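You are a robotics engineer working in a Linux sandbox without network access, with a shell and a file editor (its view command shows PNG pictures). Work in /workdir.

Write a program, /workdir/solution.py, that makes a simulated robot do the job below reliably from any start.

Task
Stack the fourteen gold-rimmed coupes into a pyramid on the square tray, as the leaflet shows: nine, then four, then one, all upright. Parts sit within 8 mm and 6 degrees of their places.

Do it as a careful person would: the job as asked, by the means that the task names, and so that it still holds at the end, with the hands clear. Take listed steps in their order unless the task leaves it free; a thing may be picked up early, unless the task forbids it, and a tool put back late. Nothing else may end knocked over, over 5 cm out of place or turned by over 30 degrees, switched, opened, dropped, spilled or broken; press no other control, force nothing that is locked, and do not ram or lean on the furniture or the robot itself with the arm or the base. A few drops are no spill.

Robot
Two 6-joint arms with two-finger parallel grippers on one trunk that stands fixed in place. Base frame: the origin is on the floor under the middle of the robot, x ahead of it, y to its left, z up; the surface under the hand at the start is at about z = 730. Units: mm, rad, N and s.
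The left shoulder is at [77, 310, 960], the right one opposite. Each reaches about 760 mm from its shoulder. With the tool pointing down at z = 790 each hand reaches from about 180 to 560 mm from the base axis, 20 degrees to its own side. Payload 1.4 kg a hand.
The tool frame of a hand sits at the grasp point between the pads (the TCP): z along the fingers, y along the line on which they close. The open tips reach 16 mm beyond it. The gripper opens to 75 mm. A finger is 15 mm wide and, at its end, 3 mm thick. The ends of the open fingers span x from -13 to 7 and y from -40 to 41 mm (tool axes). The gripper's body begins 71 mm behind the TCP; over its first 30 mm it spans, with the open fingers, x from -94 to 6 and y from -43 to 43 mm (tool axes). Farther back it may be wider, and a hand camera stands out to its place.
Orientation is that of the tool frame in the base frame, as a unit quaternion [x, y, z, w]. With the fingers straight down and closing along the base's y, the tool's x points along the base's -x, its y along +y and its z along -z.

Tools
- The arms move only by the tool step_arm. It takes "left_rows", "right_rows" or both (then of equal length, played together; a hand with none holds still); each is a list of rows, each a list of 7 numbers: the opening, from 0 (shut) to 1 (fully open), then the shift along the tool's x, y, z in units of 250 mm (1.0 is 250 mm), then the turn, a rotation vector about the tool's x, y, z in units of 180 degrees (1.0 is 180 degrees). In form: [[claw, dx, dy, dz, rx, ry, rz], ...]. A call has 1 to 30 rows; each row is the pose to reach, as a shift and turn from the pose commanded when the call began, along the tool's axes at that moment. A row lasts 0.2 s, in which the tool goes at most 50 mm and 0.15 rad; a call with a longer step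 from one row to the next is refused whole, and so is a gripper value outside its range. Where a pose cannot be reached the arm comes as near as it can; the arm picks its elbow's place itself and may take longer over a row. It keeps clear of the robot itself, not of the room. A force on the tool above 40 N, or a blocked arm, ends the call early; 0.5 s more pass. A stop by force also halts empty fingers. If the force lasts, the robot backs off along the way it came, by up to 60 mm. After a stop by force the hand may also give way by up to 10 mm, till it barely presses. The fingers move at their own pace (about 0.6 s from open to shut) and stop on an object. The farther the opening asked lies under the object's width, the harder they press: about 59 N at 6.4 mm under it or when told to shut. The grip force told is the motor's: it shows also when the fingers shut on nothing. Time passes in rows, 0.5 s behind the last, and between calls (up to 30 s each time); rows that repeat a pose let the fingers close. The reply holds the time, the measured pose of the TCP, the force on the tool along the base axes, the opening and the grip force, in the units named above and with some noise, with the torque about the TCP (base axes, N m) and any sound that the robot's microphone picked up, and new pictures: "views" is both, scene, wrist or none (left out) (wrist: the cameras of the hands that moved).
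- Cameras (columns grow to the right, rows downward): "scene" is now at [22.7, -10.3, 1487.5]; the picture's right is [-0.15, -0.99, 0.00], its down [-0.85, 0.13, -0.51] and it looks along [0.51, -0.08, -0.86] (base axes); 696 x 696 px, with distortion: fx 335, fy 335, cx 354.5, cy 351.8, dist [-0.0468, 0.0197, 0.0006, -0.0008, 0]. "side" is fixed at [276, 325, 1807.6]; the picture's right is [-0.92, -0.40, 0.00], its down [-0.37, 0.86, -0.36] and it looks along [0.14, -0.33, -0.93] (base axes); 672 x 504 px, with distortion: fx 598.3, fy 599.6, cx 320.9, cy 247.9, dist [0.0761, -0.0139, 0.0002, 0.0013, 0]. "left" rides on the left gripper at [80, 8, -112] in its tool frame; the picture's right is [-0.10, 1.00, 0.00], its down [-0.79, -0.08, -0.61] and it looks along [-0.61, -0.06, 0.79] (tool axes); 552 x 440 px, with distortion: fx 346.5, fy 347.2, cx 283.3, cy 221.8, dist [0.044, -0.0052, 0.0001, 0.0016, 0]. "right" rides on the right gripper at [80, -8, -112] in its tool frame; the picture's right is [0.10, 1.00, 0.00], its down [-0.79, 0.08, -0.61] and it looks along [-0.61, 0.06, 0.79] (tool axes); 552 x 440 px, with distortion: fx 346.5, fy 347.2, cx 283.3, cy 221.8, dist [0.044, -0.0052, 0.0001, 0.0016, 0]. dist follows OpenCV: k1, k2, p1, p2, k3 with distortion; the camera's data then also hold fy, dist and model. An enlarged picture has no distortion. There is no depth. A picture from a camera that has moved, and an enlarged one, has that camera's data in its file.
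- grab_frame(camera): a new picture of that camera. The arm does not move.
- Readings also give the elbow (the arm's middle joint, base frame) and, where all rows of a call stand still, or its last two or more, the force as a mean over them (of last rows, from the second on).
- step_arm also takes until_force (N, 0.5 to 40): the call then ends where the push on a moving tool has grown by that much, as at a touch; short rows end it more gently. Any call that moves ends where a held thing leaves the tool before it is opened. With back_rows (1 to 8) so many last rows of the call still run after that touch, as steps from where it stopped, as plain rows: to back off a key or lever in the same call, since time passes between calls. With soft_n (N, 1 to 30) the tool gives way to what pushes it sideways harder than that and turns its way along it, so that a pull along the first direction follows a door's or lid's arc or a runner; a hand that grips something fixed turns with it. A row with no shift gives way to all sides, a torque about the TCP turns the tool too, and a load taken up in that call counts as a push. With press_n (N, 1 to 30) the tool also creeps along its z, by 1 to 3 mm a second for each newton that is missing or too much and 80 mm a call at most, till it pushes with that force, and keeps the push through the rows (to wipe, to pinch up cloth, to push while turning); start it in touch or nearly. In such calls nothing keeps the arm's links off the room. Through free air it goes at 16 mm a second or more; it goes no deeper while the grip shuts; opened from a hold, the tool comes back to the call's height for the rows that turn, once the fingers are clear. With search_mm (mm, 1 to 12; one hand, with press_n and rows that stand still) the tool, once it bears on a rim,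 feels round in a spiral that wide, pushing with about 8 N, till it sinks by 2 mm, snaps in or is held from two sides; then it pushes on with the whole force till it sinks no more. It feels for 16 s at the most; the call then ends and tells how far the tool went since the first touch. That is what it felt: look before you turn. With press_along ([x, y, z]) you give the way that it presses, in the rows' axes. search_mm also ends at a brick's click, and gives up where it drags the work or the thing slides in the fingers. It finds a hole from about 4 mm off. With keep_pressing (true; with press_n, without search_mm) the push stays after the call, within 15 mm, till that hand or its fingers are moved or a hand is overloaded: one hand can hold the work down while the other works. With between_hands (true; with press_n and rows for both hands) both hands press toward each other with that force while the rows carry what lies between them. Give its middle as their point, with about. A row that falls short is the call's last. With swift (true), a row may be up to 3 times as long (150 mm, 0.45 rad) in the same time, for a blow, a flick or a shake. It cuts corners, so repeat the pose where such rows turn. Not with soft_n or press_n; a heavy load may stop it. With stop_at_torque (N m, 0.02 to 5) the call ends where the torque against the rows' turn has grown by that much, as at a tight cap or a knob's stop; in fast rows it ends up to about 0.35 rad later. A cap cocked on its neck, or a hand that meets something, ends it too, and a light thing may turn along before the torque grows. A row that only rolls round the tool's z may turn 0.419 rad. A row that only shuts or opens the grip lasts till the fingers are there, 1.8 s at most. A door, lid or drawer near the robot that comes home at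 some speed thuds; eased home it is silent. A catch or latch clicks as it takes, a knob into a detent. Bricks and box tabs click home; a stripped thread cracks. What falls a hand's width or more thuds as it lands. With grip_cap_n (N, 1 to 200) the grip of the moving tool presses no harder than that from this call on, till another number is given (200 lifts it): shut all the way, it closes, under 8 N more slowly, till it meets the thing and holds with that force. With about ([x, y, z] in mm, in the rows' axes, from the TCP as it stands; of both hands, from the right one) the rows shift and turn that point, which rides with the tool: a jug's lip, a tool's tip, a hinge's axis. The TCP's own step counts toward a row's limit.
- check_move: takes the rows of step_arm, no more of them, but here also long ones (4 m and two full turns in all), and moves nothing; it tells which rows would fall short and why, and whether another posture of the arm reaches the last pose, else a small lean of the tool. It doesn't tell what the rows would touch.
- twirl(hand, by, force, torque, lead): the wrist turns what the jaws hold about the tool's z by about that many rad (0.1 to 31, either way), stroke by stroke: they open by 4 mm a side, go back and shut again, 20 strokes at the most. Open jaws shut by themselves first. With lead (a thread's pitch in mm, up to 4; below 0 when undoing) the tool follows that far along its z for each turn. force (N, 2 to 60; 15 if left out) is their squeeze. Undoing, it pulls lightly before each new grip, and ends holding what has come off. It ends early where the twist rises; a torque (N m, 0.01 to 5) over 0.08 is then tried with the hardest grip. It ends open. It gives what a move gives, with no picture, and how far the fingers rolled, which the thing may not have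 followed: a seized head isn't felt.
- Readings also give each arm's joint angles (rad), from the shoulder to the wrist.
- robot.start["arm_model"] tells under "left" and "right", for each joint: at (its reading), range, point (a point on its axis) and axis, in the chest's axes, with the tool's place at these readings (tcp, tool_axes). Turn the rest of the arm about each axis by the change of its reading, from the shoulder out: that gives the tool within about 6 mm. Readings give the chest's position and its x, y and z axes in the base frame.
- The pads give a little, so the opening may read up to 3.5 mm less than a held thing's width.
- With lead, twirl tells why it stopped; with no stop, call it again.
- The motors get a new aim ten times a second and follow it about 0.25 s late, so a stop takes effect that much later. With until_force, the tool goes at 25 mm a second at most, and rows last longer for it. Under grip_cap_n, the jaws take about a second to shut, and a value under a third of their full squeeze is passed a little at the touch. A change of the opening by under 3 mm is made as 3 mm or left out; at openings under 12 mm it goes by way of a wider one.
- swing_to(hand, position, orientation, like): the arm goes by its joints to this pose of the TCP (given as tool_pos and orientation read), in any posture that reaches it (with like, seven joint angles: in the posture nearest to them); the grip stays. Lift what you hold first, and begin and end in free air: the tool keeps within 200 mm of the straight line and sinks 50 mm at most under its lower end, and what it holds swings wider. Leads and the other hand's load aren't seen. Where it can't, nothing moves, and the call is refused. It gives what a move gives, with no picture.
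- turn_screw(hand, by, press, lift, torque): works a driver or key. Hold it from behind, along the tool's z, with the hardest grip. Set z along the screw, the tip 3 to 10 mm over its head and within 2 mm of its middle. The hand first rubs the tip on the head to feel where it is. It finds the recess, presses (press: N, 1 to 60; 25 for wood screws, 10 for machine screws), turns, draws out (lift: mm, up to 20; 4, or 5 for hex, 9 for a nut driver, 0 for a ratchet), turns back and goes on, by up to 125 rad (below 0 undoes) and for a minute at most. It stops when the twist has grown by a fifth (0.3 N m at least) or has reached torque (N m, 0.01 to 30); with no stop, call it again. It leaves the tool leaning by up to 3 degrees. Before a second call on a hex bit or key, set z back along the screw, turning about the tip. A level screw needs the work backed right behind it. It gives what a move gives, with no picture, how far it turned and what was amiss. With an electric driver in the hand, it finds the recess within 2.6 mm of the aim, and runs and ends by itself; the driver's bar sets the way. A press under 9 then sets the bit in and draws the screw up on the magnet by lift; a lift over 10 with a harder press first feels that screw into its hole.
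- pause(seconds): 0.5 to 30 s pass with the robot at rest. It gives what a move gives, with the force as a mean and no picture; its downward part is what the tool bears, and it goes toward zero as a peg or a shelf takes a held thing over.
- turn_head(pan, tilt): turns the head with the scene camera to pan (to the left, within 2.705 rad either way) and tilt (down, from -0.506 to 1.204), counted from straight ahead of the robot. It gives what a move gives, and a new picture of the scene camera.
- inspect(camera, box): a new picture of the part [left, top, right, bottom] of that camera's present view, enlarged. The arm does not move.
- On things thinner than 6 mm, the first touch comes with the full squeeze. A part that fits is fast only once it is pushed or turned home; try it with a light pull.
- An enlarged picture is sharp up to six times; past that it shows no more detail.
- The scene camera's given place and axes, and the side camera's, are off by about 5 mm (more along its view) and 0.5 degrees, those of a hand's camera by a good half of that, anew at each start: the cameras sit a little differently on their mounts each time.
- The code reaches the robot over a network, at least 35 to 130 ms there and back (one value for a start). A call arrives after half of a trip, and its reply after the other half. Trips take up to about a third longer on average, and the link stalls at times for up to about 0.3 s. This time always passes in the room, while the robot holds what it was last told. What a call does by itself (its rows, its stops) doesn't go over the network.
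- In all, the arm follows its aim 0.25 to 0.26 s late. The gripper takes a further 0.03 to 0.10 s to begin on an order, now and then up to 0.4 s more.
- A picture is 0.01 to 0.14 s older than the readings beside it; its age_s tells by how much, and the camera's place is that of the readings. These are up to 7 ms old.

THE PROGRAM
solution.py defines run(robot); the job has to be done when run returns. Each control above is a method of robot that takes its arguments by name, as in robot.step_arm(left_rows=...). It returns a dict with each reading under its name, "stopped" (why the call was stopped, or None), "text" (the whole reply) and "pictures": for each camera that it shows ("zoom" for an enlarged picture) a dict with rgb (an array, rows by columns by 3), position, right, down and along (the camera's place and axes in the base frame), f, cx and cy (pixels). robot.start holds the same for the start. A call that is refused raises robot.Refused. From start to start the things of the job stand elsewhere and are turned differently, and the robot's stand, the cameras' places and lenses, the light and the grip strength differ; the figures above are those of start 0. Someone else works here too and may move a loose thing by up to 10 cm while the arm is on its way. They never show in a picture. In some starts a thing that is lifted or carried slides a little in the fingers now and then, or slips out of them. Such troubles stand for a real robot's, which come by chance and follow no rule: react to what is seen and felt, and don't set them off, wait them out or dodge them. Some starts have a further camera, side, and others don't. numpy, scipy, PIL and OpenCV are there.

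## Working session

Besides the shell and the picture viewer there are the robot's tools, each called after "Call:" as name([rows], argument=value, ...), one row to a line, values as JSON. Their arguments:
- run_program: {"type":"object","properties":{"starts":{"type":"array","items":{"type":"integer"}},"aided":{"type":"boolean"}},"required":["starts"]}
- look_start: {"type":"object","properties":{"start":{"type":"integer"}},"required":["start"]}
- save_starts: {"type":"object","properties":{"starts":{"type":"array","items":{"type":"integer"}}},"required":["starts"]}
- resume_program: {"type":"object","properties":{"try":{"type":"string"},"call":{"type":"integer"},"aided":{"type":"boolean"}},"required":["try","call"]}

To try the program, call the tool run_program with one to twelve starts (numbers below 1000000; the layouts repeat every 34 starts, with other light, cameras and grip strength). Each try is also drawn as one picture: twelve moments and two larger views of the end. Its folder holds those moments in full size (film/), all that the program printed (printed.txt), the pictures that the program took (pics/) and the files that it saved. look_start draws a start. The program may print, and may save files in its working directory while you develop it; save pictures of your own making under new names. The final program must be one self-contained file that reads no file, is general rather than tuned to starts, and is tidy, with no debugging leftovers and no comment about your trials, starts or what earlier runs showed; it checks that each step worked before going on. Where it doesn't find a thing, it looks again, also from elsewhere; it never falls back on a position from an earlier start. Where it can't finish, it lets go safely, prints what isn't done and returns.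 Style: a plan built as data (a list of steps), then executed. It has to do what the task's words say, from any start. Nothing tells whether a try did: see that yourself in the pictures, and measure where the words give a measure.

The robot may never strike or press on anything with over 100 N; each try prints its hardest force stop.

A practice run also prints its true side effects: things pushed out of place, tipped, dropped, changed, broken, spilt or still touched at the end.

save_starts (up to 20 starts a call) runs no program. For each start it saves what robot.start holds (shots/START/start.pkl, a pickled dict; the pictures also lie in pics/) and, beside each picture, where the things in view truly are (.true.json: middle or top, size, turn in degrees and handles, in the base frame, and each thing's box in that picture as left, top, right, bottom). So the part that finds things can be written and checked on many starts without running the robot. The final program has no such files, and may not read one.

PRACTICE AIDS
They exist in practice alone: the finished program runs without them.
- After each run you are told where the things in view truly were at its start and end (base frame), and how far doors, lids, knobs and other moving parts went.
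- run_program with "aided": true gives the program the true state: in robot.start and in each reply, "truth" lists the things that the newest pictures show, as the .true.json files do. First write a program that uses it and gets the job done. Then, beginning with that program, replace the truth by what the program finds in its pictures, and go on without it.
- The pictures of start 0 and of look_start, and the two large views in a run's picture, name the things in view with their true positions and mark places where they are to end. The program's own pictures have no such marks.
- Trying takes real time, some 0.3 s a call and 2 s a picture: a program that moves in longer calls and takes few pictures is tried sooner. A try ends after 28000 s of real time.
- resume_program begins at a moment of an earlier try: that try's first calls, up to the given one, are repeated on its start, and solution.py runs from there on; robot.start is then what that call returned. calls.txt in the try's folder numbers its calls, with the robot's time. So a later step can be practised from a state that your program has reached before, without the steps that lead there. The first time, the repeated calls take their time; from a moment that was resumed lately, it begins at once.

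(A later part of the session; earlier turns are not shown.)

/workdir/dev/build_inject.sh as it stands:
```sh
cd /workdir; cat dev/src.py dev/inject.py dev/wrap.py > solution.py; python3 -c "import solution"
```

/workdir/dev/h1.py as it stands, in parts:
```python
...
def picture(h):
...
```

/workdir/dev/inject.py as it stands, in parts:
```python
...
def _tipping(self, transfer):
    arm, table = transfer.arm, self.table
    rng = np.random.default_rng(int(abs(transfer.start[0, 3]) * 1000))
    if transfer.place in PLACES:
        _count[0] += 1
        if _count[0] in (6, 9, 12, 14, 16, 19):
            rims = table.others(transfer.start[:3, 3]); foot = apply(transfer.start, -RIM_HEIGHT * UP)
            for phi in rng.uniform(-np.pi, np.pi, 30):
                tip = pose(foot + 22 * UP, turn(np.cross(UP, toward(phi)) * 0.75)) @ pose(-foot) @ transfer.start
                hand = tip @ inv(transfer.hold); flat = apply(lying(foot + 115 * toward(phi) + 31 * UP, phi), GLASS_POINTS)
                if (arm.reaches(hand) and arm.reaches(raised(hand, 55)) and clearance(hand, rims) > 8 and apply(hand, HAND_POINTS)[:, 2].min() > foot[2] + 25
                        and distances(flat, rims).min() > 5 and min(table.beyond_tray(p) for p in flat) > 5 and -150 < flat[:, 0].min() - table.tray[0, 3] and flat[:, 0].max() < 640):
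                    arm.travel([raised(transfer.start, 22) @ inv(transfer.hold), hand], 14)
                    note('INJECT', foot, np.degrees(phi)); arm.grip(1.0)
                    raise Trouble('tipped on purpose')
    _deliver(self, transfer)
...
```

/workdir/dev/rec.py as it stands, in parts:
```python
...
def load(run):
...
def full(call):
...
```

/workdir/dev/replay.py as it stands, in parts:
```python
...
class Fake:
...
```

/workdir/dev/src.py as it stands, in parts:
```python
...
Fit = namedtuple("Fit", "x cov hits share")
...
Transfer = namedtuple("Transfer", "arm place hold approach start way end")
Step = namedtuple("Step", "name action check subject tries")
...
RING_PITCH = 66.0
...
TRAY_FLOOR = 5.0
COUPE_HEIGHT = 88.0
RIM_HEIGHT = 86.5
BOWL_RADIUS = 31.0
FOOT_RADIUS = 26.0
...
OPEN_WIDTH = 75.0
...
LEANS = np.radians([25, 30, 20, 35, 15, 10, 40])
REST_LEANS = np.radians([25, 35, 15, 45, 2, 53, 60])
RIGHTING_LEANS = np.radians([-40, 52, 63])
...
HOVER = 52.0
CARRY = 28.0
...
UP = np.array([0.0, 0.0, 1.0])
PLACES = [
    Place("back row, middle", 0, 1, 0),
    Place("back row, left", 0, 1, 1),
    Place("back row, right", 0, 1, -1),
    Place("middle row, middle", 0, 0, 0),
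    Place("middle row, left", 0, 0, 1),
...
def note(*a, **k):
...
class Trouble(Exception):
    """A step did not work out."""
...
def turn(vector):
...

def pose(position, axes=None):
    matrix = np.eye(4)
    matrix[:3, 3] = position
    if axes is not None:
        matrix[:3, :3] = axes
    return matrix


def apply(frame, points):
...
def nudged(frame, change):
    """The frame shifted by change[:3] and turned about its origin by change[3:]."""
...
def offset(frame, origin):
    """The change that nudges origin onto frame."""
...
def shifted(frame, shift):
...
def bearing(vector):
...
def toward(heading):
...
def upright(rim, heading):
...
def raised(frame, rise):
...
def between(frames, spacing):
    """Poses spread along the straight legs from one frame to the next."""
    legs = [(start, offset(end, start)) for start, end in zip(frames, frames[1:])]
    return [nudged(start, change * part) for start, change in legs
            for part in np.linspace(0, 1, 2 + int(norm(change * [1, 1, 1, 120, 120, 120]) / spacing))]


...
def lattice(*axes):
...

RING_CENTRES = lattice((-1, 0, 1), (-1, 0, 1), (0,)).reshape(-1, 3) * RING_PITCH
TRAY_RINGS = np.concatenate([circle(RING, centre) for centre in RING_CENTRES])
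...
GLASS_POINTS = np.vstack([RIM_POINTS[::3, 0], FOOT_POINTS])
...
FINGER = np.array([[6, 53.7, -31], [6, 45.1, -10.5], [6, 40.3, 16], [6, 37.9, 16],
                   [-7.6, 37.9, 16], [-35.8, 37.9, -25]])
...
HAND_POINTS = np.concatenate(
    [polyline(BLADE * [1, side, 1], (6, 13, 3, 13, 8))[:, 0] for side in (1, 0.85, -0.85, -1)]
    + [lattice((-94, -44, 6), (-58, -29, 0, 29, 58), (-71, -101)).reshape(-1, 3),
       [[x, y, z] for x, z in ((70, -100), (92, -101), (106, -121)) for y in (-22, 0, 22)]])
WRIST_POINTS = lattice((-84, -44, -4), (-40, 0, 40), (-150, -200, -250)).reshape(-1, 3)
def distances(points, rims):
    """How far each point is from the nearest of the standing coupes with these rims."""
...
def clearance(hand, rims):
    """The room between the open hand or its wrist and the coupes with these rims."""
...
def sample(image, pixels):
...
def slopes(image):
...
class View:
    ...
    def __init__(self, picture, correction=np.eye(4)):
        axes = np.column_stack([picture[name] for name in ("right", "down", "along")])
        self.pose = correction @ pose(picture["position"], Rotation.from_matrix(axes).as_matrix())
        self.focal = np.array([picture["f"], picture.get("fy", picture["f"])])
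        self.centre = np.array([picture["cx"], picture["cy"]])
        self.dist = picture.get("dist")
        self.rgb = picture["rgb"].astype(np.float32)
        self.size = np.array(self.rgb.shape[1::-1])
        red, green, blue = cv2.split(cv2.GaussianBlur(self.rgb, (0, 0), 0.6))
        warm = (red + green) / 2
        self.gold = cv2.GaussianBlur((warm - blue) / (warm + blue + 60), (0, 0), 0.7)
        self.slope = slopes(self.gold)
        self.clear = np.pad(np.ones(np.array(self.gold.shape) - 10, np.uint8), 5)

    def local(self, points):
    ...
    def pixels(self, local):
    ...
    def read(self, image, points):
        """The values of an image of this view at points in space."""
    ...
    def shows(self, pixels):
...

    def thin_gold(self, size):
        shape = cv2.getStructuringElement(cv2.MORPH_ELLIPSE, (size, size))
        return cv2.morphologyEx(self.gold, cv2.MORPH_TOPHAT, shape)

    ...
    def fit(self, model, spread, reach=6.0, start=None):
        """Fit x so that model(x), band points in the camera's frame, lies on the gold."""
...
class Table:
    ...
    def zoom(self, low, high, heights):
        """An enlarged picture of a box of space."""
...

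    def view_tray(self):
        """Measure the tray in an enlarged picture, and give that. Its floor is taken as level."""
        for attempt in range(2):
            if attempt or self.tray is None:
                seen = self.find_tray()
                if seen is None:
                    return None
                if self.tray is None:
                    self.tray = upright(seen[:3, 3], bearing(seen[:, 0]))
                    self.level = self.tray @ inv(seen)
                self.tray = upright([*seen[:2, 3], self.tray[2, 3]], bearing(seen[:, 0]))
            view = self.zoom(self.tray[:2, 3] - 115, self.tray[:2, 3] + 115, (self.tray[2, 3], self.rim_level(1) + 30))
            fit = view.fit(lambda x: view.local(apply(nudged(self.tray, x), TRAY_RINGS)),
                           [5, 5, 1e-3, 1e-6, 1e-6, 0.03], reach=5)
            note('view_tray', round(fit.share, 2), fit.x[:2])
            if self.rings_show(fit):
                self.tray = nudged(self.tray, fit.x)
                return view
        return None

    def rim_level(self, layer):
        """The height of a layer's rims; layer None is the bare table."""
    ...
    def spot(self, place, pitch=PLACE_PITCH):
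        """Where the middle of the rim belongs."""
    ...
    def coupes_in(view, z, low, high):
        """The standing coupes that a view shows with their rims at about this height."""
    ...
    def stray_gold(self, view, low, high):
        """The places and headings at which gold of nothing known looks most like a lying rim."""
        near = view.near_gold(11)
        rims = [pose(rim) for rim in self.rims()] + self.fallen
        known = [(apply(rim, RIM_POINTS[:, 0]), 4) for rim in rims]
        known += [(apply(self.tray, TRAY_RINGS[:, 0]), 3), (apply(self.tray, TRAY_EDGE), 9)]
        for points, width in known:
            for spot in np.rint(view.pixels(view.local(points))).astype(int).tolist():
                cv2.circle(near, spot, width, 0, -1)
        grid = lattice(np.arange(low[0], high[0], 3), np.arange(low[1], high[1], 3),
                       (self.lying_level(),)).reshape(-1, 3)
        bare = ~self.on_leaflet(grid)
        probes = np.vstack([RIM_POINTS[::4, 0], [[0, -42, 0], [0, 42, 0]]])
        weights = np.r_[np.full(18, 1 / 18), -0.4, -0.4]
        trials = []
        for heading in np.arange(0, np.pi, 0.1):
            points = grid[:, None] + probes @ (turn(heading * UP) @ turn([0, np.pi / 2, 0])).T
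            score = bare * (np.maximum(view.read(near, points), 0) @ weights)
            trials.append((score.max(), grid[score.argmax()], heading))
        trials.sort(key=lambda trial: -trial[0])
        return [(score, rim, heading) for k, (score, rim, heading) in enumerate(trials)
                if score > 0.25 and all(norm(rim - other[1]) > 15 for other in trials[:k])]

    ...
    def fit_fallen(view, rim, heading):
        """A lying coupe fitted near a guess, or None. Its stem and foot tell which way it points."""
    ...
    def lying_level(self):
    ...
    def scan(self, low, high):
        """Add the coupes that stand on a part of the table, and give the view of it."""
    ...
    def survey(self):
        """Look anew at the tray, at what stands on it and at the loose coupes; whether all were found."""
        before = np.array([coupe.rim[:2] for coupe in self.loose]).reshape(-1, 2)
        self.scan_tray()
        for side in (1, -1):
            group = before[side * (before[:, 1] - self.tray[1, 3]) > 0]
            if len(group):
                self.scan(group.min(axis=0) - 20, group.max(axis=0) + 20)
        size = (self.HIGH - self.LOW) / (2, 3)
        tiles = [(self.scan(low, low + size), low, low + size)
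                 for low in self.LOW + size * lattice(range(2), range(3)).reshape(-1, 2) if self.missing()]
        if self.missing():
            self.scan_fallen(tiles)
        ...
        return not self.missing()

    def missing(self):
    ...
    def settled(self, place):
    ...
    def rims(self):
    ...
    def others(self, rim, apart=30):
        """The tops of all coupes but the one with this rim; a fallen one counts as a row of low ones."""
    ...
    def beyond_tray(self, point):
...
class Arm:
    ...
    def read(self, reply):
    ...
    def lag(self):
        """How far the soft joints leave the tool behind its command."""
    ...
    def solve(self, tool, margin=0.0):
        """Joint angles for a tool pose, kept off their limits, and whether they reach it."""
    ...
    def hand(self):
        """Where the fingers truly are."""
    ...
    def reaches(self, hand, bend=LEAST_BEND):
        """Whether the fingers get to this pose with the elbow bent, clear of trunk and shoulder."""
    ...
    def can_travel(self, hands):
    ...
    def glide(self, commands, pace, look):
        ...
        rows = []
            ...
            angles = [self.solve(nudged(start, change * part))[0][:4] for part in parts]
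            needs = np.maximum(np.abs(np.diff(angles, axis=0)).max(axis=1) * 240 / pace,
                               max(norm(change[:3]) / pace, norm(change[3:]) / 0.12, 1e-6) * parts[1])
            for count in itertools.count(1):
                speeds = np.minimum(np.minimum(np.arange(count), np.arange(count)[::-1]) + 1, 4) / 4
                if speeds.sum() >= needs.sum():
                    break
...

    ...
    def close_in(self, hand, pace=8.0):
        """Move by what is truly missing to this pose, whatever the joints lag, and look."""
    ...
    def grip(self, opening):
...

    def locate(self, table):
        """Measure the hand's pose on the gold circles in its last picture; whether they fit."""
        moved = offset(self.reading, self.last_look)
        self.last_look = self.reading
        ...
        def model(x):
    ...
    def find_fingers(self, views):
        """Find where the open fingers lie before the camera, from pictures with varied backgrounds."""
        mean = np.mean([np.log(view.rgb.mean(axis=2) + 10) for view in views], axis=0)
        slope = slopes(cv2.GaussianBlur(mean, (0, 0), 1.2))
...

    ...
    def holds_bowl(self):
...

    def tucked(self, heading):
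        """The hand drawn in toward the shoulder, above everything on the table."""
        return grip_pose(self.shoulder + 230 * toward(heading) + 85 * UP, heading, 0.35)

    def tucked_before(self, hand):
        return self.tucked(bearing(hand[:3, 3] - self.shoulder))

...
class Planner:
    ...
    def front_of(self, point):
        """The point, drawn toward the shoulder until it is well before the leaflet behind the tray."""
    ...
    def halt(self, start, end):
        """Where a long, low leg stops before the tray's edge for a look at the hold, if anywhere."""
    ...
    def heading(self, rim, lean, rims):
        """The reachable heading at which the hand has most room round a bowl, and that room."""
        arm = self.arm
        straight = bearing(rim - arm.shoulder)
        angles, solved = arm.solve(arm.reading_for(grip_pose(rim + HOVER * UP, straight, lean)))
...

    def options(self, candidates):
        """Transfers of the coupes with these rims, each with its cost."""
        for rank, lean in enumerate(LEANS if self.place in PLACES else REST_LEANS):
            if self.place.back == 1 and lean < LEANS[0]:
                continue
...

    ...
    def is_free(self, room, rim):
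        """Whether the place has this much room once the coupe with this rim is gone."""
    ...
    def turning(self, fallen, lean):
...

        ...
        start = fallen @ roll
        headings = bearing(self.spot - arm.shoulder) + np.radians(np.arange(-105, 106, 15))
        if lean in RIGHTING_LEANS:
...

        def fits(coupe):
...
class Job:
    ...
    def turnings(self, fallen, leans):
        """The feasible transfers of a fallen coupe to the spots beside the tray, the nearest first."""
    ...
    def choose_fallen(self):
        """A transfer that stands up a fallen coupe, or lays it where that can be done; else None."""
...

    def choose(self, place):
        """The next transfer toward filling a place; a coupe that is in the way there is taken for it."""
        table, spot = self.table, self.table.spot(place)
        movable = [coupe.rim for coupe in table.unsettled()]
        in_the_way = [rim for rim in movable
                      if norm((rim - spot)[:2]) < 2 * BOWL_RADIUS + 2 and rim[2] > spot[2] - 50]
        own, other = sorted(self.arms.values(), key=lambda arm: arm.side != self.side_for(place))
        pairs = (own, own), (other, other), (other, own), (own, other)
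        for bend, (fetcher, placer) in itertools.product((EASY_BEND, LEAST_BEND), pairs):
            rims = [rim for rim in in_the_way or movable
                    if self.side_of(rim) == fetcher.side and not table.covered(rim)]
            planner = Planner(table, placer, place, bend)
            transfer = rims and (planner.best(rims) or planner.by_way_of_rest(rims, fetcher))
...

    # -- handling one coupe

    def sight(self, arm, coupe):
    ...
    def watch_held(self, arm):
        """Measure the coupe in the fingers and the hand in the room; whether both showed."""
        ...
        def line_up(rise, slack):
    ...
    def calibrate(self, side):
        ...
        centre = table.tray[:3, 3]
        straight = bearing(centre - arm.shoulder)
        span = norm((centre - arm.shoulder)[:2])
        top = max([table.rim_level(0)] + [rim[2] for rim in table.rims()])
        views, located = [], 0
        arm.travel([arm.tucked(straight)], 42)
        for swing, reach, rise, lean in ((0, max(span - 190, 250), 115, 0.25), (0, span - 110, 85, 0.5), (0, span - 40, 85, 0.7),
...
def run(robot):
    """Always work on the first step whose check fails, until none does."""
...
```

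```bash
cd /workdir && cat > dev/ed.py <<'E'
import sys
def edit(pairs,path='/workdir/dev/src.py'):
    s=open(path).read()
    for a,b in pairs:
        assert s.count(a)==1,(s.count(a),a)
        s=s.replace(a,b)
    open(path,'w').write(s)
E
cat > dev/t.py <<'E'
from ed import edit
edit([
('SHOULDER_RADIUS = 75.0\n','SHOULDER_RADIUS = 75.0\nWRIST_RADIUS = 55.0\n'),
('WRIST_POINTS = lattice((-84, -44, -4), (-40, 0, 40), (-150, -200, -250)).reshape(-1, 3)\n',''),
('''    """The room between the open hand or its wrist and the coupes with these rims."""
    points = np.vstack([HAND_POINTS, WRIST_POINTS])
    return (distances(apply(hand, points), rims) - 7 * (points[:, 2] < -70)).min()
''','''    """The room between the open hand and the coupes with these rims."""
    return (distances(apply(hand, HAND_POINTS), rims) - 7 * (HAND_POINTS[:, 2] < -70)).min()
'''),
('''        self.placed = {}

''','''        self.placed = {}
        self.fresh = None

'''),
('glass > 0.45 and share > 0.6 else','glass > 0.45 and share > 0.5 else'),
('''        coupe = self.placed.get(place)
        return (coupe is not None and norm(coupe.rim - self.spot(place, RING_PITCH)) < 6.5
''','''        """Whether a coupe stands well at a place. One that has just been set is judged more strictly."""
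        coupe, slack = self.placed.get(place), 6.0 if place == self.fresh else 7.0
        return (coupe is not None and norm(coupe.rim - self.spot(place, RING_PITCH)) < slack
'''),
('''    def forward(self, angles):
        """The tool's pose at these joint angles, and how each joint moves it."""
''','''    def chain(self, angles):
        """The tool's pose at these joint angles, and the places and axes of the joints."""
'''),
('''        tool = frame @ self.home
        return tool, np.hstack''','''        return frame @ self.home, np.array(points), np.array(axes)

    def forward(self, angles):
        """The tool's pose at these joint angles, and how each joint moves it."""
        tool, points, axes = self.chain(angles)
        return tool, np.hstack'''),
('''    def rows(self, commands):
''','''    def keeps_off(self, hand, rims, room=0):
        """Whether hand, wrist and forearm are clear of the coupes with these rims."""
        if clearance(hand, rims) <= room:
            return False
        joints = self.chain(self.solve(hand)[0])[1]
        return distances(np.linspace(joints[2:-1], joints[3:], 6).reshape(-1, 3), rims).min() > WRIST_RADIUS

    def rows(self, commands):
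'''),
('''        return (all(clearance(hand, rims) > 0 for hand in between(path, 20)) and all(arm.reaches(hand, self.bend) for hand in hands)
                and arm.can_travel(strayed))
''','''        return (all(arm.reaches(hand, self.bend) for hand in hands)
                and all(arm.keeps_off(hand, rims) for hand in between(path, 20)) and arm.can_travel(strayed))
'''),
('return clearance(coupe @ hand, rims) > 4 and arm.reaches(coupe @ hand, self.bend)','return arm.keeps_off(coupe @ hand, rims, 4) and arm.reaches(coupe @ hand, self.bend)'),
('''                or clearance(hand, self.table.others(transfer.start[:3, 3])) < 0
''','''                or not arm.keeps_off(hand, self.table.others(transfer.start[:3, 3]))
'''),
('''and clearance(hand, self.table.others(end[:3, 3])) > 0):''','''and arm.keeps_off(hand, self.table.others(end[:3, 3]))):'''),
('''        """Line the coupe up just above its spot, then lower it until it stands."""
        def move(rise):
            arm.close_in(raised(end, rise) @ inv(arm.held), pace=5)
            self.watch_held(arm)
''','''        """Line the coupe up just above its spot, then lower it until it stands.

        Where the camera has nothing to go by, it stands once the arm no longer follows downward.
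        """
        hanging = -np.inf

        def move(rise):
            nonlocal end
            arm.close_in(raised(end, rise) @ inv(arm.held), pace=5)
            if not self.watch_held(arm) and arm.lag()[2] < hanging - 5:
                end = raised(end, offset(arm.hand() @ arm.held, end)[2])
                note('BORNE', end[2, 3])
'''),
('''        line_up(16, 2.2)
''','''        line_up(16, 2.2)
        hanging = arm.lag()[2]
'''),
('''        """Open the fingers and draw them up, clear of the bowls."""
        if arm.opening < 1:
''','''        """Open the fingers and draw them up, clear of the bowls.

        They part only a little at first, so that the coupe settles between them.
        """
        if arm.holds_bowl():
            arm.grip((arm.width + 4) / OPEN_WIDTH)
        if arm.opening < 1:
'''),
('''        self.calibrated = set()
''','''        self.calibrated = set()
        self.rescues = 0
'''),
('''        fallen = self.table.fallen
        for k, coupe in enumerate(fallen):
            for transfer in self.turnings(coupe, RIGHTING_LEANS):
''','''        fallen = self.table.fallen
        for k, coupe in enumerate(fallen):
            for transfer in self.turnings(coupe, np.roll(RIGHTING_LEANS, -(self.rescues // 2))):
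'''),
('''        """The next transfer toward filling a place; a coupe that is in the way there is taken for it."""''',
 '''        """The next transfer toward filling a place, or None. A coupe in the way there is taken for it."""'''),
('''        raise Trouble("no coupe can be brought there")
''','''        return None
'''),
('''        try:
            self.move(self.choose_fallen() or self.choose(place))
''','''        """Make one transfer for a place. Fallen coupes go first, until many tries were spent on them."""
        try:
            transfer = self.choose(place) if self.rescues >= 4 else None
            if transfer is None:
                rescue = self.choose_fallen()
                self.rescues += rescue is not None
                transfer = rescue or self.choose(place)
            if transfer is None:
                raise Trouble("no coupe can be brought there")
            self.table.fresh = None if place in self.table.placed else place
            self.move(transfer)
'''),
])
E
python3 dev/t.py && grep -v "note(" dev/src.py | awk 'length>105{print NR": "$0}'
```

```text
210:     return np.maximum(norm(gap[..., :2], axis=-1) - BOWL_RADIUS, gap[..., 2] - 2).min(axis=1, initial=np.inf)
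266:         return sample(image, self.pixels(self.local(points)).reshape(-1, points.shape[-2], 2)).reshape(points.shape[:-1])
306:                 weight = np.maximum(flank, 0) ** 2 * np.exp(-((across - edge[:, None]) / 1.7) ** 2) + 1e-12
326:         return Fit(x, inv(info) * np.outer(spread, spread), hits, hits / max(self.shows(middle).sum(), 1))
347:             old, new = (np.r_[(spots.mean(axis=0) + s - self.centre) / self.focal, 1] for s in (0, shift))
416:             view = self.zoom(self.tray[:2, 3] - 115, self.tray[:2, 3] + 115, (self.tray[2, 3], self.rim_level(1) + 30))
544:             for coupe in self.coupes_in(view, self.rim_level(layer), self.tray[:2, 3] - 115, self.tray[:2, 3] + 115):
553:         """Look anew at the tray, at what stands on it and at the loose coupes; whether all were found."""
562:                  for low in self.LOW + size * lattice(range(2), range(3)).reshape(-1, 2) if self.missing()]
597:         self.placed = {place: coupe for place, coupe in self.placed.items() if norm(coupe.rim - rim) > 30}
640:         self.home = chest @ pose(model["tcp"], Rotation.from_matrix(np.array(model["tool_axes"]).T).as_matrix())
723:         return distances(np.linspace(joints[2:-1], joints[3:], 6).reshape(-1, 3), rims).min() > WRIST_RADIUS
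727:         return {self.side + "_rows": [[self.opening, *(step[:3] / 250).tolist(), *(step[3:] / np.pi).tolist()]
731:         return "fall short" not in self.robot.check_move(**self.rows(map(self.reading_for, hands)))["text"]
751:         blade = np.vstack([[6, 58, -71], FINGER, [-90, 37.9, -71]]) - [0, (OPEN_WIDTH - self.width) / 2, 0]
773:             parts = np.interp(np.cumsum(speeds) / speeds.sum(), np.r_[0, np.cumsum(needs)] / needs.sum(), parts)
798:         self.error_cov = self.error_cov * np.outer(keep, keep) + np.diag((1 - keep ** 2) * self.ERROR_SPREAD ** 2)
804:         marks = marks[(local[:, 2] > 0.55 * norm(local, axis=1)) & (np.abs(norm(local, axis=1) - 260) < 200)]
828:         slope /= cv2.GaussianBlur(cv2.dilate(norm(slope, axis=2), np.ones((7, 7))), (0, 0), 2)[..., None] + 0.03
927:         nodes = np.vstack([start[:2], end[:2], self.front_of(start)[:2], (centres[:, None] + ring).reshape(-1, 2)])
952:             gate = apply(self.table.tray, np.array([110 * self.place.back + back, self.arm.outward * left, 0]))
962:         outside = list(itertools.takewhile(lambda point: self.table.beyond_tray(point) > FOOT_RADIUS + 10, points))
984:             way = [np.r_[rim[:2], low], *(np.r_[point[:2], high] for point in (rim, self.front_of(rim), last)), last]
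985:         way = way[:1] + [point for a, b in zip(way, way[1:]) if norm(b - a) > 1 for point in (*self.halt(a, b), b)]
1018:                 way = [upright(point, first + (last - first) * part) for point, part in zip(points, run / run[-1])]
1022:                 yield cost, Transfer(self.arm, self.place, hold, UP, upright(rim, first), way, upright(self.spot, last))
1027:         coupes = [shifted(transfer.start, HOVER * transfer.approach), transfer.start, *transfer.way, transfer.end, raised(transfer.end, HOVER)]
1031:         strayed = [shifted(hand, -6 * (UP + toward(bearing(hand[:3, 3] - arm.shoulder)))) for hand in path]
1033:                 and all(arm.keeps_off(hand, rims) for hand in between(path, 20)) and arm.can_travel(strayed))
1110:         middle = sorted((other for other in unfilled if other.left == 0), key=lambda other: (other.layer, other.back),
1138:         """The next transfer toward filling a place, or None. A coupe in the way there is taken for it."""
1348:         for swing, reach, rise, lean in ((0, max(span - 190, 250), 115, 0.25), (0, span - 110, 85, 0.5), (0, span - 40, 85, 0.7),
1349:                                          (0.3, 330, 75, 0.55), (0.6, 330, 75, 0.45), (0.5, 260, 75, 0.3)):
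1385:     *(Step(f"calibrate the {side} hand", Job.calibrate, Job.is_calibrated, side, 3) for side in ("left", "right")),
```

```bash
cd /workdir && python3 -m black --version; python3 -m pyflakes --version; grep -v "note(" dev/src.py | awk 'length>100&&length<=105{print NR": "$0}'
```

```text
160:             for part in np.linspace(0, 1, 2 + int(norm(change * [1, 1, 1, 120, 120, 120]) / spacing))]
273:         cv2.fillConvexPoly(self.clear, cv2.convexHull(np.rint(self.pixels(local)).astype(np.int32)), 0)
281:         grid = lattice(np.arange(low[0], high[0], cell), np.arange(low[1], high[1], cell), (z,))[:, :, 0]
294:         width = np.hypot(norm(np.einsum("nij,nj->ni", spots[:, 2:] - spots[:, :1], normal), axis=1), 2.6)
298:             probes = middle[:, None] + (across - sign * width[:, None] / 2)[..., None] * normal[:, None]
317:             effect = np.stack([np.sum((self.pixels(model(x + d / 1000)[:, 0]) - middle) * normal, axis=1)
339:         for roll, advance in itertools.product(np.radians(np.arange(-10, 11, 2)), range(-20, 21, 10)):
426:         return self.tray[2, 3] + RIM_HEIGHT + (-TRAY_FLOOR if layer is None else layer * COUPE_HEIGHT)
449:         """Which points are seen against the bright leaflet behind the tray, whose print has gold too."""
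481:         """A lying coupe fitted near a guess, or None. Its stem and foot tell which way it points."""
482:         edges = norm(slopes(cv2.GaussianBlur(np.log(view.rgb.mean(axis=2) + 10), (0, 0), 1)), axis=2)
495:         """Search views, each with the corners of its part of the table, for coupes on their sides."""
499:                 coupe = self.fit_fallen(self.zoom(rim[:2] - 150, rim[:2] + 150, rim[2:]), rim, heading)
571:         """Whether a coupe stands well at a place. One that has just been set is judged more strictly."""
580:         """The tops of all coupes but the one with this rim; a fallen one counts as a row of low ones."""
589:         return self.loose + [coupe for place, coupe in self.placed.items() if not self.settled(place)]
768:                                max(norm(change[:3]) / pace, norm(change[3:]) / 0.12, 1e-6) * parts[1])
825:         """Find where the open fingers lie before the camera, from pictures with varied backgrounds."""
918:         """The point, drawn toward the shoulder until it is well before the leaflet behind the tray."""
960:         """Where a long, low leg stops before the tray's edge for a look at the hold, if anywhere."""
980:                 way = [np.r_[point, low] for point in below] + [np.r_[point, last[2]] for point in above]
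1010:             last, end_room = self.heading(self.spot, lean, self.table.others(self.spot, 2 * BOWL_RADIUS))
1075:         if self.is_free(85, fallen[:3, 3]) and fits(start) and fits(shifted(start, HOVER * approach)):
1103:         """The side whose coupes should fill a place, so that each arm keeps enough for its own side."""
1115:         """The feasible transfers of a fallen coupe to the spots beside the tray, the nearest first."""
1124:         """A transfer that stands up a fallen coupe, or lays it where that can be done; else None."""
1275:         """Retrace the way, and stand the coupe where it stood, as upright as the hand can get it."""
1340:         """Show a hand's camera the tray from a few poses, to learn the arm's error and its fingers."""
1365:         """Make one transfer for a place. Fallen coupes go first, until many tries were spent on them."""
python3.13: No module named black
python3.13: No module named pyflakes
```

```bash
cd /workdir && cat > dev/t.py <<'E'
from ed import edit
edit([
('''    legs = [(start, offset(end, start)) for start, end in zip(frames, frames[1:])]
    return [nudged(start, change * part) for start, change in legs
            for part in np.linspace(0, 1, 2 + int(norm(change * [1, 1, 1, 120, 120, 120]) / spacing))]
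''','''    for start, end in zip(frames, frames[1:]):
        change = offset(end, start)
        length = norm(change * [1, 1, 1, 120, 120, 120])
        for part in np.linspace(0, 1, 2 + int(length / spacing)):
            yield nudged(start, change * part)
'''),
('''    return np.maximum(norm(gap[..., :2], axis=-1) - BOWL_RADIUS, gap[..., 2] - 2).min(axis=1, initial=np.inf)
''','''    beside, above = norm(gap[..., :2], axis=-1) - BOWL_RADIUS, gap[..., 2] - 2
    return np.maximum(beside, above).min(axis=1, initial=np.inf)
'''),
('''        return sample(image, self.pixels(self.local(points)).reshape(-1, points.shape[-2], 2)).reshape(points.shape[:-1])
''','''        spots = self.pixels(self.local(points))
        return sample(image, spots.reshape(-1, *spots.shape[-2:])).reshape(points.shape[:-1])
'''),
('''        cv2.fillConvexPoly(self.clear, cv2.convexHull(np.rint(self.pixels(local)).astype(np.int32)), 0)
''','''        outline = cv2.convexHull(np.rint(self.pixels(local)).astype(np.int32))
        cv2.fillConvexPoly(self.clear, outline, 0)
'''),
('''        grid = lattice(np.arange(low[0], high[0], cell), np.arange(low[1], high[1], cell), (z,))[:, :, 0]
''','''        grid = level_grid(low, high, cell, z)
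'''),
('''        grid = lattice(np.arange(low[0], high[0], 3), np.arange(low[1], high[1], 3),
                       (self.lying_level(),)).reshape(-1, 3)
''','''        grid = level_grid(low, high, 3, self.lying_level()).reshape(-1, 3)
'''),
('''RING_CENTRES = lattice(''','''def level_grid(low, high, cell, z):
    return lattice(*(np.arange(a, b, cell) for a, b in zip(low, high)), (z,))[:, :, 0]


RING_CENTRES = lattice('''),
('''        width = np.hypot(norm(np.einsum("nij,nj->ni", spots[:, 2:] - spots[:, :1], normal), axis=1), 2.6)
''','''        extent = np.einsum("nij,nj->ni", spots[:, 2:] - spots[:, :1], normal)
        half = np.hypot(norm(extent, axis=1, keepdims=True), 2.6) / 2
'''),
('(across - sign * width[:, None] / 2)[..., None]','(across - sign * half)[..., None]'),
('''                weight = np.maximum(flank, 0) ** 2 * np.exp(-((across - edge[:, None]) / 1.7) ** 2) + 1e-12
''','''                window = np.exp(-((across - edge[:, None]) / 1.7) ** 2)
                weight = np.maximum(flank, 0) ** 2 * window + 1e-12
'''),
('''            effect = np.stack([np.sum((self.pixels(model(x + d / 1000)[:, 0]) - middle) * normal, axis=1)
                               for d in np.diag(spread)], axis=1) * 1000
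''','''            moves = [self.pixels(model(x + d / 1000)[:, 0]) - middle for d in np.diag(spread)]
            effect = np.einsum("knj,nj->nk", moves, normal) * 1000
'''),
('''        return Fit(x, inv(info) * np.outer(spread, spread), hits, hits / max(self.shows(middle).sum(), 1))
''','''        share = hits / max(self.shows(middle).sum(), 1)
        return Fit(x, inv(info) * np.outer(spread, spread), hits, share)
'''),
('''        for roll, advance in itertools.product(np.radians(np.arange(-10, 11, 2)), range(-20, 21, 10)):
            camera = guess @ pose(advance * UP, turn(roll * UP))
''','''        for roll, advance in itertools.product(range(-10, 11, 2), range(-20, 21, 10)):
            camera = guess @ pose(advance * UP, turn(np.radians(roll) * UP))
'''),
('''            old, new = (np.r_[(spots.mean(axis=0) + s - self.centre) / self.focal, 1] for s in (0, shift))
''','''            middle = spots.mean(axis=0) - self.centre
            old, new = np.r_[middle / self.focal, 1], np.r_[(middle + shift) / self.focal, 1]
'''),
('''            view = self.zoom(self.tray[:2, 3] - 115, self.tray[:2, 3] + 115, (self.tray[2, 3], self.rim_level(1) + 30))
''','''            view = self.zoom(*self.tray_area(), (self.tray[2, 3], self.rim_level(1) + 30))
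'''),
('''    def view_tray(self):
''','''    def tray_area(self):
        return self.tray[:2, 3] - 115, self.tray[:2, 3] + 115

    def view_tray(self):
'''),
('self.coupes_in(view, self.rim_level(layer), self.tray[:2, 3] - 115, self.tray[:2, 3] + 115)','self.coupes_in(view, self.rim_level(layer), *self.tray_area())'),
('''        return self.tray[2, 3] + RIM_HEIGHT + (-TRAY_FLOOR if layer is None else layer * COUPE_HEIGHT)
''','''        rise = -TRAY_FLOOR if layer is None else layer * COUPE_HEIGHT
        return self.tray[2, 3] + rise + RIM_HEIGHT
'''),
('Which points are seen against the bright leaflet behind the tray, whose print has gold too.','Which points are seen against the bright leaflet, whose print has gold too.'),
('A lying coupe fitted near a guess, or None. Its stem and foot tell which way it points.','A lying coupe fitted near a guess, or None. Stem and foot tell which way it points.'),
('''        edges = norm(slopes(cv2.GaussianBlur(np.log(view.rgb.mean(axis=2) + 10), (0, 0), 1)), axis=2)
''','''        edges = norm(slopes(cv2.GaussianBlur(view.lightness(), (0, 0), 1)), axis=2)
'''),
('np.mean([np.log(view.rgb.mean(axis=2) + 10) for view in views], axis=0)','np.mean([view.lightness() for view in views], axis=0)'),
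('''    def thin_gold(self, size):
''','''    def lightness(self):
        return np.log(self.rgb.mean(axis=2) + 10)

    def thin_gold(self, size):
'''),
('Search views, each with the corners of its part of the table, for coupes on their sides.','Search views, each with the corners of its part of the table, for lying coupes.'),
('''                coupe = self.fit_fallen(self.zoom(rim[:2] - 150, rim[:2] + 150, rim[2:]), rim, heading)
''','''                view = self.zoom(rim[:2] - 150, rim[:2] + 150, rim[2:])
                coupe = self.fit_fallen(view, rim, heading)
'''),
('Look anew at the tray, at what stands on it and at the loose coupes; whether all were found.','Look anew at the tray and at the coupes on and beside it; whether all were found.'),
('''        tiles = [(self.scan(low, low + size), low, low + size)
                 for low in self.LOW + size * lattice(range(2), range(3)).reshape(-1, 2) if self.missing()]
''','''        corners = self.LOW + size * lattice(range(2), range(3)).reshape(-1, 2)
        tiles = [(self.scan(low, low + size), low, low + size) for low in corners if self.missing()]
'''),
('Whether a coupe stands well at a place. One that has just been set is judged more strictly.','Whether a coupe stands well at a place. One just set is judged more strictly.'),
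('The tops of all coupes but the one with this rim; a fallen one counts as a row of low ones.','The tops of all coupes but the one with this rim; a fallen one is a row of low tops.'),
('''        return self.loose + [coupe for place, coupe in self.placed.items() if not self.settled(place)]
''','''        return self.loose + [self.placed[place] for place in self.placed if not self.settled(place)]
'''),
('''        self.placed = {place: coupe for place, coupe in self.placed.items() if norm(coupe.rim - rim) > 30}
''','''        self.placed = {place: coupe for place, coupe in self.placed.items()
                       if norm(coupe.rim - rim) > 30}
'''),
('''        self.home = chest @ pose(model["tcp"], Rotation.from_matrix(np.array(model["tool_axes"]).T).as_matrix())
''','''        self.home = chest @ pose(model["tcp"], squared_up(model["tool_axes"]))
'''),
('''        axes = np.column_stack([picture[name] for name in ("right", "down", "along")])
        self.pose = correction @ pose(picture["position"], Rotation.from_matrix(axes).as_matrix())
''','''        axes = squared_up([picture[name] for name in ("right", "down", "along")])
        self.pose = correction @ pose(picture["position"], axes)
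'''),
('''def pose(position, axes=None):
''','''def squared_up(axes):
    """The rotation matrix that comes nearest to three rounded axes."""
    return Rotation.from_matrix(np.column_stack(axes)).as_matrix()


def pose(position, axes=None):
'''),
('''        return distances(np.linspace(joints[2:-1], joints[3:], 6).reshape(-1, 3), rims).min() > WRIST_RADIUS
''','''        links = np.linspace(joints[2:-1], joints[3:], 6).reshape(-1, 3)
        return distances(links, rims).min() > WRIST_RADIUS
'''),
('''        return {self.side + "_rows": [[self.opening, *(step[:3] / 250).tolist(), *(step[3:] / np.pi).tolist()]
                                      for step in steps]}
''','''        units = np.repeat([250, np.pi], 3)
        return {self.side + "_rows": [[self.opening, *(step / units).tolist()] for step in steps]}
'''),
('''        return "fall short" not in self.robot.check_move(**self.rows(map(self.reading_for, hands)))["text"]
''','''        reply = self.robot.check_move(**self.rows(map(self.reading_for, hands)))
        return "fall short" not in reply["text"]
'''),
('''        blade = np.vstack([[6, 58, -71], FINGER, [-90, 37.9, -71]]) - [0, (OPEN_WIDTH - self.width) / 2, 0]
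''','''        blade = np.vstack([[6, 58, -71], FINGER, [-90, 37.9, -71]])
        blade[:, 1] -= (OPEN_WIDTH - self.width) / 2
'''),
('''            needs = np.maximum(np.abs(np.diff(angles, axis=0)).max(axis=1) * 240 / pace,
                               max(norm(change[:3]) / pace, norm(change[3:]) / 0.12, 1e-6) * parts[1])
''','''            by_tool = max(norm(change[:3]) / pace, norm(change[3:]) / 0.12, 1e-6) * parts[1]
            by_joints = np.abs(np.diff(angles, axis=0)).max(axis=1) * 240 / pace
            needs = np.r_[0, np.cumsum(np.maximum(by_tool, by_joints))]
'''),
('if speeds.sum() >= needs.sum():','if speeds.sum() >= needs[-1]:'),
('np.r_[0, np.cumsum(needs)] / needs.sum(), parts)','needs / needs[-1], parts)'),
('''        self.error_cov = self.error_cov * np.outer(keep, keep) + np.diag((1 - keep ** 2) * self.ERROR_SPREAD ** 2)
        terms, tool''','''        self.error_cov *= np.outer(keep, keep)
        self.error_cov += np.diag((1 - keep ** 2) * self.ERROR_SPREAD ** 2)

    def locate(self, table):
        """Measure the hand's pose on the gold circles in its last picture; whether they fit."""
        self.fade_error()
        terms, tool'''),
('''    def locate(self, table):
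        """Measure the hand's pose on the gold circles in its last picture; whether they fit."""
        moved''','''    def fade_error(self):
        """The local part of the error is known the less, the farther the hand has moved."""
        moved'''),
('''        marks = marks[(local[:, 2] > 0.55 * norm(local, axis=1)) & (np.abs(norm(local, axis=1) - 260) < 200)]
''','''        away = norm(local, axis=1)
        marks = marks[(local[:, 2] > 0.55 * away) & (away > 60) & (away < 460)]
'''),
('Find where the open fingers lie before the camera, from pictures with varied backgrounds.','Find the open fingers before the camera, in pictures with varied backgrounds.'),
('''        slope /= cv2.GaussianBlur(cv2.dilate(norm(slope, axis=2), np.ones((7, 7))), (0, 0), 2)[..., None] + 0.03
''','''        contrast = cv2.GaussianBlur(cv2.dilate(norm(slope, axis=2), np.ones((7, 7))), (0, 0), 2)
        slope /= contrast[..., None] + 0.03
'''),
('The point, drawn toward the shoulder until it is well before the leaflet behind the tray.','The point, drawn toward the shoulder and well off the leaflet behind the tray.'),
('''        nodes = np.vstack([start[:2], end[:2], self.front_of(start)[:2], (centres[:, None] + ring).reshape(-1, 2)])
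''','''        detours = (centres[:, None] + ring).reshape(-1, 2)
        nodes = np.vstack([start[:2], end[:2], self.front_of(start)[:2], detours])
'''),
('''            gate = apply(self.table.tray, np.array([110 * self.place.back + back, self.arm.outward * left, 0]))
''','''            beside = np.array([110 * self.place.back + back, self.arm.outward * left, 0])
            gate = apply(self.table.tray, beside)
'''),
('''        """Where a long, low leg stops before the tray's edge for a look at the hold, if anywhere."""
        points = np.linspace(start, end, 40)
        outside = list(itertools.takewhile(lambda point: self.table.beyond_tray(point) > FOOT_RADIUS + 10, points))
        crosses = self.place.layer == 0 and len(outside) < len(points)
        return [point for point in outside[-1:] if crosses and norm(point - start) > 30]
''','''        """Where a long, low leg stops before the tray's edge for a look at the hold."""
        points = np.linspace(start, end, 40)
        over = [self.table.beyond_tray(point) <= FOOT_RADIUS + 10 for point in points]
        outside = points[:np.argmax(over)] if self.place.layer == 0 else []
        return [point for point in outside[-1:] if norm(point - start) > 30]
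'''),
('''                way = [np.r_[point, low] for point in below] + [np.r_[point, last[2]] for point in above]
''','''                way = [np.r_[point, low] for point in below]
                way += [np.r_[point, last[2]] for point in above]
'''),
('''            way = [np.r_[rim[:2], low], *(np.r_[point[:2], high] for point in (rim, self.front_of(rim), last)), last]
        way = way[:1] + [point for a, b in zip(way, way[1:]) if norm(b - a) > 1 for point in (*self.halt(a, b), b)]
''','''            over = [np.r_[point[:2], high] for point in (rim, self.front_of(rim), last)]
            way = [np.r_[rim[:2], low], *over, last]
        legs = [(start, end) for start, end in zip(way, way[1:]) if norm(end - start) > 1]
        way = way[:1] + [point for start, end in legs for point in (*self.halt(start, end), end)]
'''),
('''        for rank, lean in enumerate(LEANS if self.place in PLACES else REST_LEANS):
''','''        neighbours = self.table.others(self.spot, 2 * BOWL_RADIUS)
        for rank, lean in enumerate(LEANS if self.place in PLACES else REST_LEANS):
'''),
('self.heading(self.spot, lean, self.table.others(self.spot, 2 * BOWL_RADIUS))','self.heading(self.spot, lean, neighbours)'),
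('''                way = [upright(point, first + (last - first) * part) for point, part in zip(points, run / run[-1])]
''','''                way = list(map(upright, points, first + (last - first) * run / run[-1]))
'''),
('''                yield cost, Transfer(self.arm, self.place, hold, UP, upright(rim, first), way, upright(self.spot, last))
''','''                start, end = upright(rim, first), upright(self.spot, last)
                yield cost, Transfer(self.arm, self.place, hold, UP, start, way, end)
'''),
('''        coupes = [shifted(transfer.start, HOVER * transfer.approach), transfer.start, *transfer.way, transfer.end, raised(transfer.end, HOVER)]
''','''        coupes = [shifted(transfer.start, HOVER * transfer.approach), transfer.start,
                  *transfer.way, transfer.end, raised(transfer.end, HOVER)]
'''),
('''        strayed = [shifted(hand, -6 * (UP + toward(bearing(hand[:3, 3] - arm.shoulder)))) for hand in path]
''','''        strayed = [shifted(hand, -6 * (UP + toward(arm.heading_to(hand[:3, 3])))) for hand in path]
'''),
('''                and all(arm.keeps_off(hand, rims) for hand in between(path, 20)) and arm.can_travel(strayed))
''','''                and all(arm.keeps_off(hand, rims) for hand in between(path, 20))
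                and arm.can_travel(strayed))
'''),
('''    def tucked(self, heading):
''','''    def heading_to(self, point):
        return bearing(point - self.shoulder)

    def tucked(self, heading):
'''),
('self.tucked(bearing(hand[:3, 3] - self.shoulder))','self.tucked(self.heading_to(hand[:3, 3]))'),
('straight = bearing(rim - arm.shoulder)','straight = arm.heading_to(rim)'),
('headings = bearing(self.spot - arm.shoulder) +','headings = arm.heading_to(self.spot) +'),
('straight = bearing(centre - arm.shoulder)','straight = arm.heading_to(centre)'),
('''        if self.is_free(85, fallen[:3, 3]) and fits(start) and fits(shifted(start, HOVER * approach)):
            for end in sorted(ends, key=lambda end: norm(offset(end, start)[3:])):
                way = [raised(start, 55 if lean in RIGHTING_LEANS else CARRY), raised(end, CARRY)]
                if self.table.beyond_tray(apply(end, -RIM_HEIGHT * UP)) > 35 and all(
                        distances(apply(coupe, GLASS_POINTS), rims).min() > 2 and fits(coupe)
                        for coupe in between([end, *way[::-1]], 25)):
                    yield Transfer(arm, self.place, inv(hand), approach, start, way, end)
''','''        def passes(coupe):
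            return distances(apply(coupe, GLASS_POINTS), rims).min() > 2 and fits(coupe)

        if not (self.is_free(85, fallen[:3, 3]) and fits(start)
                and fits(shifted(start, HOVER * approach))):
            return
        for end in sorted(ends, key=lambda end: norm(offset(end, start)[3:])):
            way = [raised(start, 55 if lean in RIGHTING_LEANS else CARRY), raised(end, CARRY)]
            if (self.table.beyond_tray(apply(end, -RIM_HEIGHT * UP)) > 35
                    and all(map(passes, between([end, *way[::-1]], 25)))):
                yield Transfer(arm, self.place, inv(hand), approach, start, way, end)
'''),
('The side whose coupes should fill a place, so that each arm keeps enough for its own side.','The side whose coupes should fill a place, so that each side keeps enough for itself.'),
('''        middle = sorted((other for other in unfilled if other.left == 0), key=lambda other: (other.layer, other.back),
                        reverse=bool(table.tray[1, 3] > 0))
''','''        middle = [other for other in unfilled if other.left == 0]
        middle.sort(key=lambda other: (other.layer, other.back), reverse=bool(table.tray[1, 3] > 0))
'''),
('The feasible transfers of a fallen coupe to the spots beside the tray, the nearest first.','The feasible transfers of a fallen coupe to spots beside the tray, nearest first.'),
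('A transfer that stands up a fallen coupe, or lays it where that can be done; else None.','A transfer that stands up a fallen coupe or lays it where that can be done, or None.'),
('The next transfer toward filling a place, or None. A coupe in the way there is taken for it.','A transfer toward filling a place, or None. A coupe that is in the way is taken.'),
('Retrace the way, and stand the coupe where it stood, as upright as the hand can get it.','Retrace the way, and set the coupe where it was, as straight as the hand can get it.'),
("Show a hand's camera the tray from a few poses, to learn the arm's error and its fingers.","Show a hand's camera the table from a few poses, to learn arm error and fingers."),
('''        for swing, reach, rise, lean in ((0, max(span - 190, 250), 115, 0.25), (0, span - 110, 85, 0.5), (0, span - 40, 85, 0.7),
                                         (0.3, 330, 75, 0.55), (0.6, 330, 75, 0.45), (0.5, 260, 75, 0.3)):
''','''        for swing, reach, rise, lean in looks:
'''),
('''        views, located = [], 0
''','''        looks = [(0, max(span - 190, 250), 115, 0.25), (0, span - 110, 85, 0.5),
                 (0, span - 40, 85, 0.7), (0.3, 330, 75, 0.55), (0.6, 330, 75, 0.45),
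                 (0.5, 260, 75, 0.3)]
        views, located = [], 0
'''),
('''        """Make one transfer for a place. Fallen coupes go first, until many tries were spent on them."""
        try:
            transfer = self.choose(place) if self.rescues >= 4 else None
            if transfer is None:
                rescue = self.choose_fallen()
                self.rescues += rescue is not None
                transfer = rescue or self.choose(place)
            if transfer is None:
                raise Trouble("no coupe can be brought there")
''','''        """Make one transfer for a place, and look at what came of it."""
        try:
            transfer = self.choose(place)
'''),
('''    def choose(self, place):
''','''    def choose_standing(self, place):
'''),
('''    # -- handling one coupe
''','''    def choose(self, place):
        """The next transfer. Fallen coupes go first, until many tries have been spent on them."""
        transfer = self.choose_standing(place)
        if (transfer is None or self.rescues < 4) and (rescue := self.choose_fallen()):
            self.rescues += 1
            return rescue
        if transfer is None:
            raise Trouble("no coupe can be brought there")
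        return transfer

    # -- handling one coupe
'''),
('''    *(Step(f"calibrate the {side} hand", Job.calibrate, Job.is_calibrated, side, 3) for side in ("left", "right")),
''','''    Step("calibrate the left hand", Job.calibrate, Job.is_calibrated, "left", 3),
    Step("calibrate the right hand", Job.calibrate, Job.is_calibrated, "right", 3),
'''),
])
E
python3 dev/t.py && grep -v "note(" dev/src.py | awk 'length>100{print NR": "$0}'; cat dev/replay.py; cat dev/plan_sim.py
```

```text
"""replay a recorded run through its own solution.py; dump the inputs of every sight_rim call"""
import sys,pickle,os,io,contextlib; sys.path.insert(0,'/workdir/dev')
from rec import *
class Done(BaseException): pass
class Fake:
    Refused=type('Refused',(Exception,),{})
    def __init__(s,calls): s.c=calls; s.k=0; s.start=full(calls[0])
    def __getattr__(s,name):
        def f(**k):
            s.k+=1
            if s.k>=len(s.c) or s.c[s.k][0]!=name: raise Done((s.k,name))
            return full(s.c[s.k])
        return f
def module(run):
    src=open(run+'/solution.py').read().split('# ======== development recorder')[0]
    M={'__name__':'m'}; exec(compile(src,'m','exec'),M); return M
if __name__=='__main__':
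  for run in sys.argv[1:]:
    M=module(run); R=Fake(load(run)); out=[]; jobs=[]; ghosts=[]
    oi=M['Job'].__init__
    def init(s,r): oi(s,r); jobs.append(s)
    M['Job'].__init__=init
    ow=M['Job'].watch_held
    def wh(s,arm):
        before=arm.held; r=ow(s,arm)
        out.append(dict(run=run,k=R.k,pic={a:b for a,b in arm.picture.items() if a!='rgb'},camera=arm.camera,fingers=arm.fingers,before=before,after=arm.held,hand=arm.hand(),rims=s.table.rims(),width=arm.width))
        return r
    M['Job'].watch_held=wh
    oa=M['Table'].add
    def add(s,c,layer):
        n=len(s.loose); oa(s,c,layer)
        if len(s.loose)>n: ghosts.append((R.k,tuple(s.loose[-1]),M['apply'](np.linalg.inv(s.tray),s.loose[-1].rim)))
    M['Table'].add=add
    try:
        with contextlib.redirect_stdout(io.StringIO()): M['run'](R)
    except Done as e: print('diverged',e)
    pickle.dump((out,ghosts),open(run+'/held.pkl','wb')); print(run,R.k,len(R.c)-1,len(out),flush=True)
import sys,pickle,time; sys.path.insert(0,'dev')
import src; from src import *; from lay import layout
np.set_printoptions(precision=0,suppress=True,linewidth=220)
def proxy(self,hands):
    for h in between(hands,20):
        P=apply(self.reading_for(h),HAND_POINTS)
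        if np.any((P[:,0]<163)&(P[:,2]<864)): return False
        if h[2,3]<990 and norm((P-self.shoulder)[:,:2],axis=1).min()<66: return False
    return True
Arm.can_travel=proxy
def sim(s,move=None,pitch=0):
    class R: start=pickle.load(open(f'shots/{s}/start.pkl','rb'))
    tray,P,th=layout(s); job=Job(R); T=job.table
    for a in job.arms.values(): a.error[-2]=pitch; a.error[-6]=-abs(pitch)*80
    if move: P=move(P,tray)
    T.tray=upright([*tray['centre'][:2],735],np.radians((tray['yaw']+45)%90-45)); T.loose=[Coupe(np.r_[p[:2],T.rim_level(None)],0,1) for p in P]
    out=[];t=time.time()
    for pl in PLACES:
      for k in range(4):
        try: tr=job.choose(pl)
        except Trouble as e: out.append('FAIL '+pl.name+str([c.rim[:2] for c in T.loose])); break
        rim=tr.start[:3,3]; T.forget(rim); L=round(180-np.degrees(tilt_of(tr.hold)))
        hi=max(w[2,3] for w in tr.way)>tr.end[2,3]+50
        out.append(f"{tr.arm.side[0].upper()}{norm((rim-tr.arm.shoulder)[:2]):.0f}/{L}/{min(clearance(tr.start@inv(tr.hold),T.rims()),14):.0f}/{min(clearance(tr.end@inv(tr.hold),T.rims()),14):.0f}".replace('/14','/')+('HIGH' if hi else '')+('X' if job.side_of(rim)!=tr.arm.side else ''))
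        if norm(tr.end[:3,3]-T.spot(pl))<1: T.placed[pl]=Coupe(T.spot(pl),0,1); break
        out[-1]+='RELAY'; T.loose.append(Coupe(tr.end[:3,3],0,1))
      if pl not in T.placed: break
    print(s,' '.join(out),round(time.time()-t),flush=True)
if __name__=='__main__':
  for s in map(int,sys.argv[2:]): sim(s,pitch=float(sys.argv[1]))
```

```bash
cd /workdir && cat > dev/regress.py <<'E'
import sys; sys.path.insert(0,'dev'); from replay import *; import src
class F(Fake):
    worst=0
    def __getattr__(s,name):
        g=Fake.__getattr__(s,name)
        def f(**k):
            key=[x for x in k if x.endswith('_rows')]
            if key and 0.5<k[key[0]][0][0]<1 and s.c[s.k+1][1][key[0]][0][0]==1: return full(s.c[s.k])
            r=g(**k)
            if key:
                a,b=np.array(k[key[0]]),np.array(s.c[s.k][1][key[0]])
                d=np.abs(a-b).max() if a.shape==b.shape else 9
                if d>F.worst+1e-4: print(s.k,name,d); F.worst=d
            elif k!=s.c[s.k][1]: print(s.k,name,k,s.c[s.k][1])
            return r
        return f
R=F(load(sys.argv[1]))
try: src.run(R)
except Done as e: print('diverged',e)
print(R.k,len(R.c)-1)
E
(python3 dev/regress.py runs/018_start23 > dev/a.txt 2>&1 &) ; python3 dev/plan_sim.py 0 $(seq 0 33) > dev/b.txt 2>&1; cat dev/a.txt; grep -c . dev/b.txt; grep "FAIL\|RELAY\|HIGH\|X" dev/b.txt | cut -c1-260
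```

```text
set a coupe: back row, left: the coupe slid in the fingers
The pyramid stands.
345 345
34
18 R435/25// L473/35/8/ R526/25// L370/30// L548/30//4 R313/30//4 L426/25// L319/30//4 R422/30//4 L472/40// R313/25//9 L635/45//RELAY L451/25//5 R576/30//4 R533/35// 13
```

```bash
cd /workdir && sed -i 's/in (6, 9, 12, 14, 16, 19)/in (7, 12)/; s/arm.grip(1.0)$/arm.grip(1.0); arm.play([arm.command] * 8)/' dev/inject.py && sh dev/build_inject.sh && grep -c "INJECT" solution.py
```

```text
1
```

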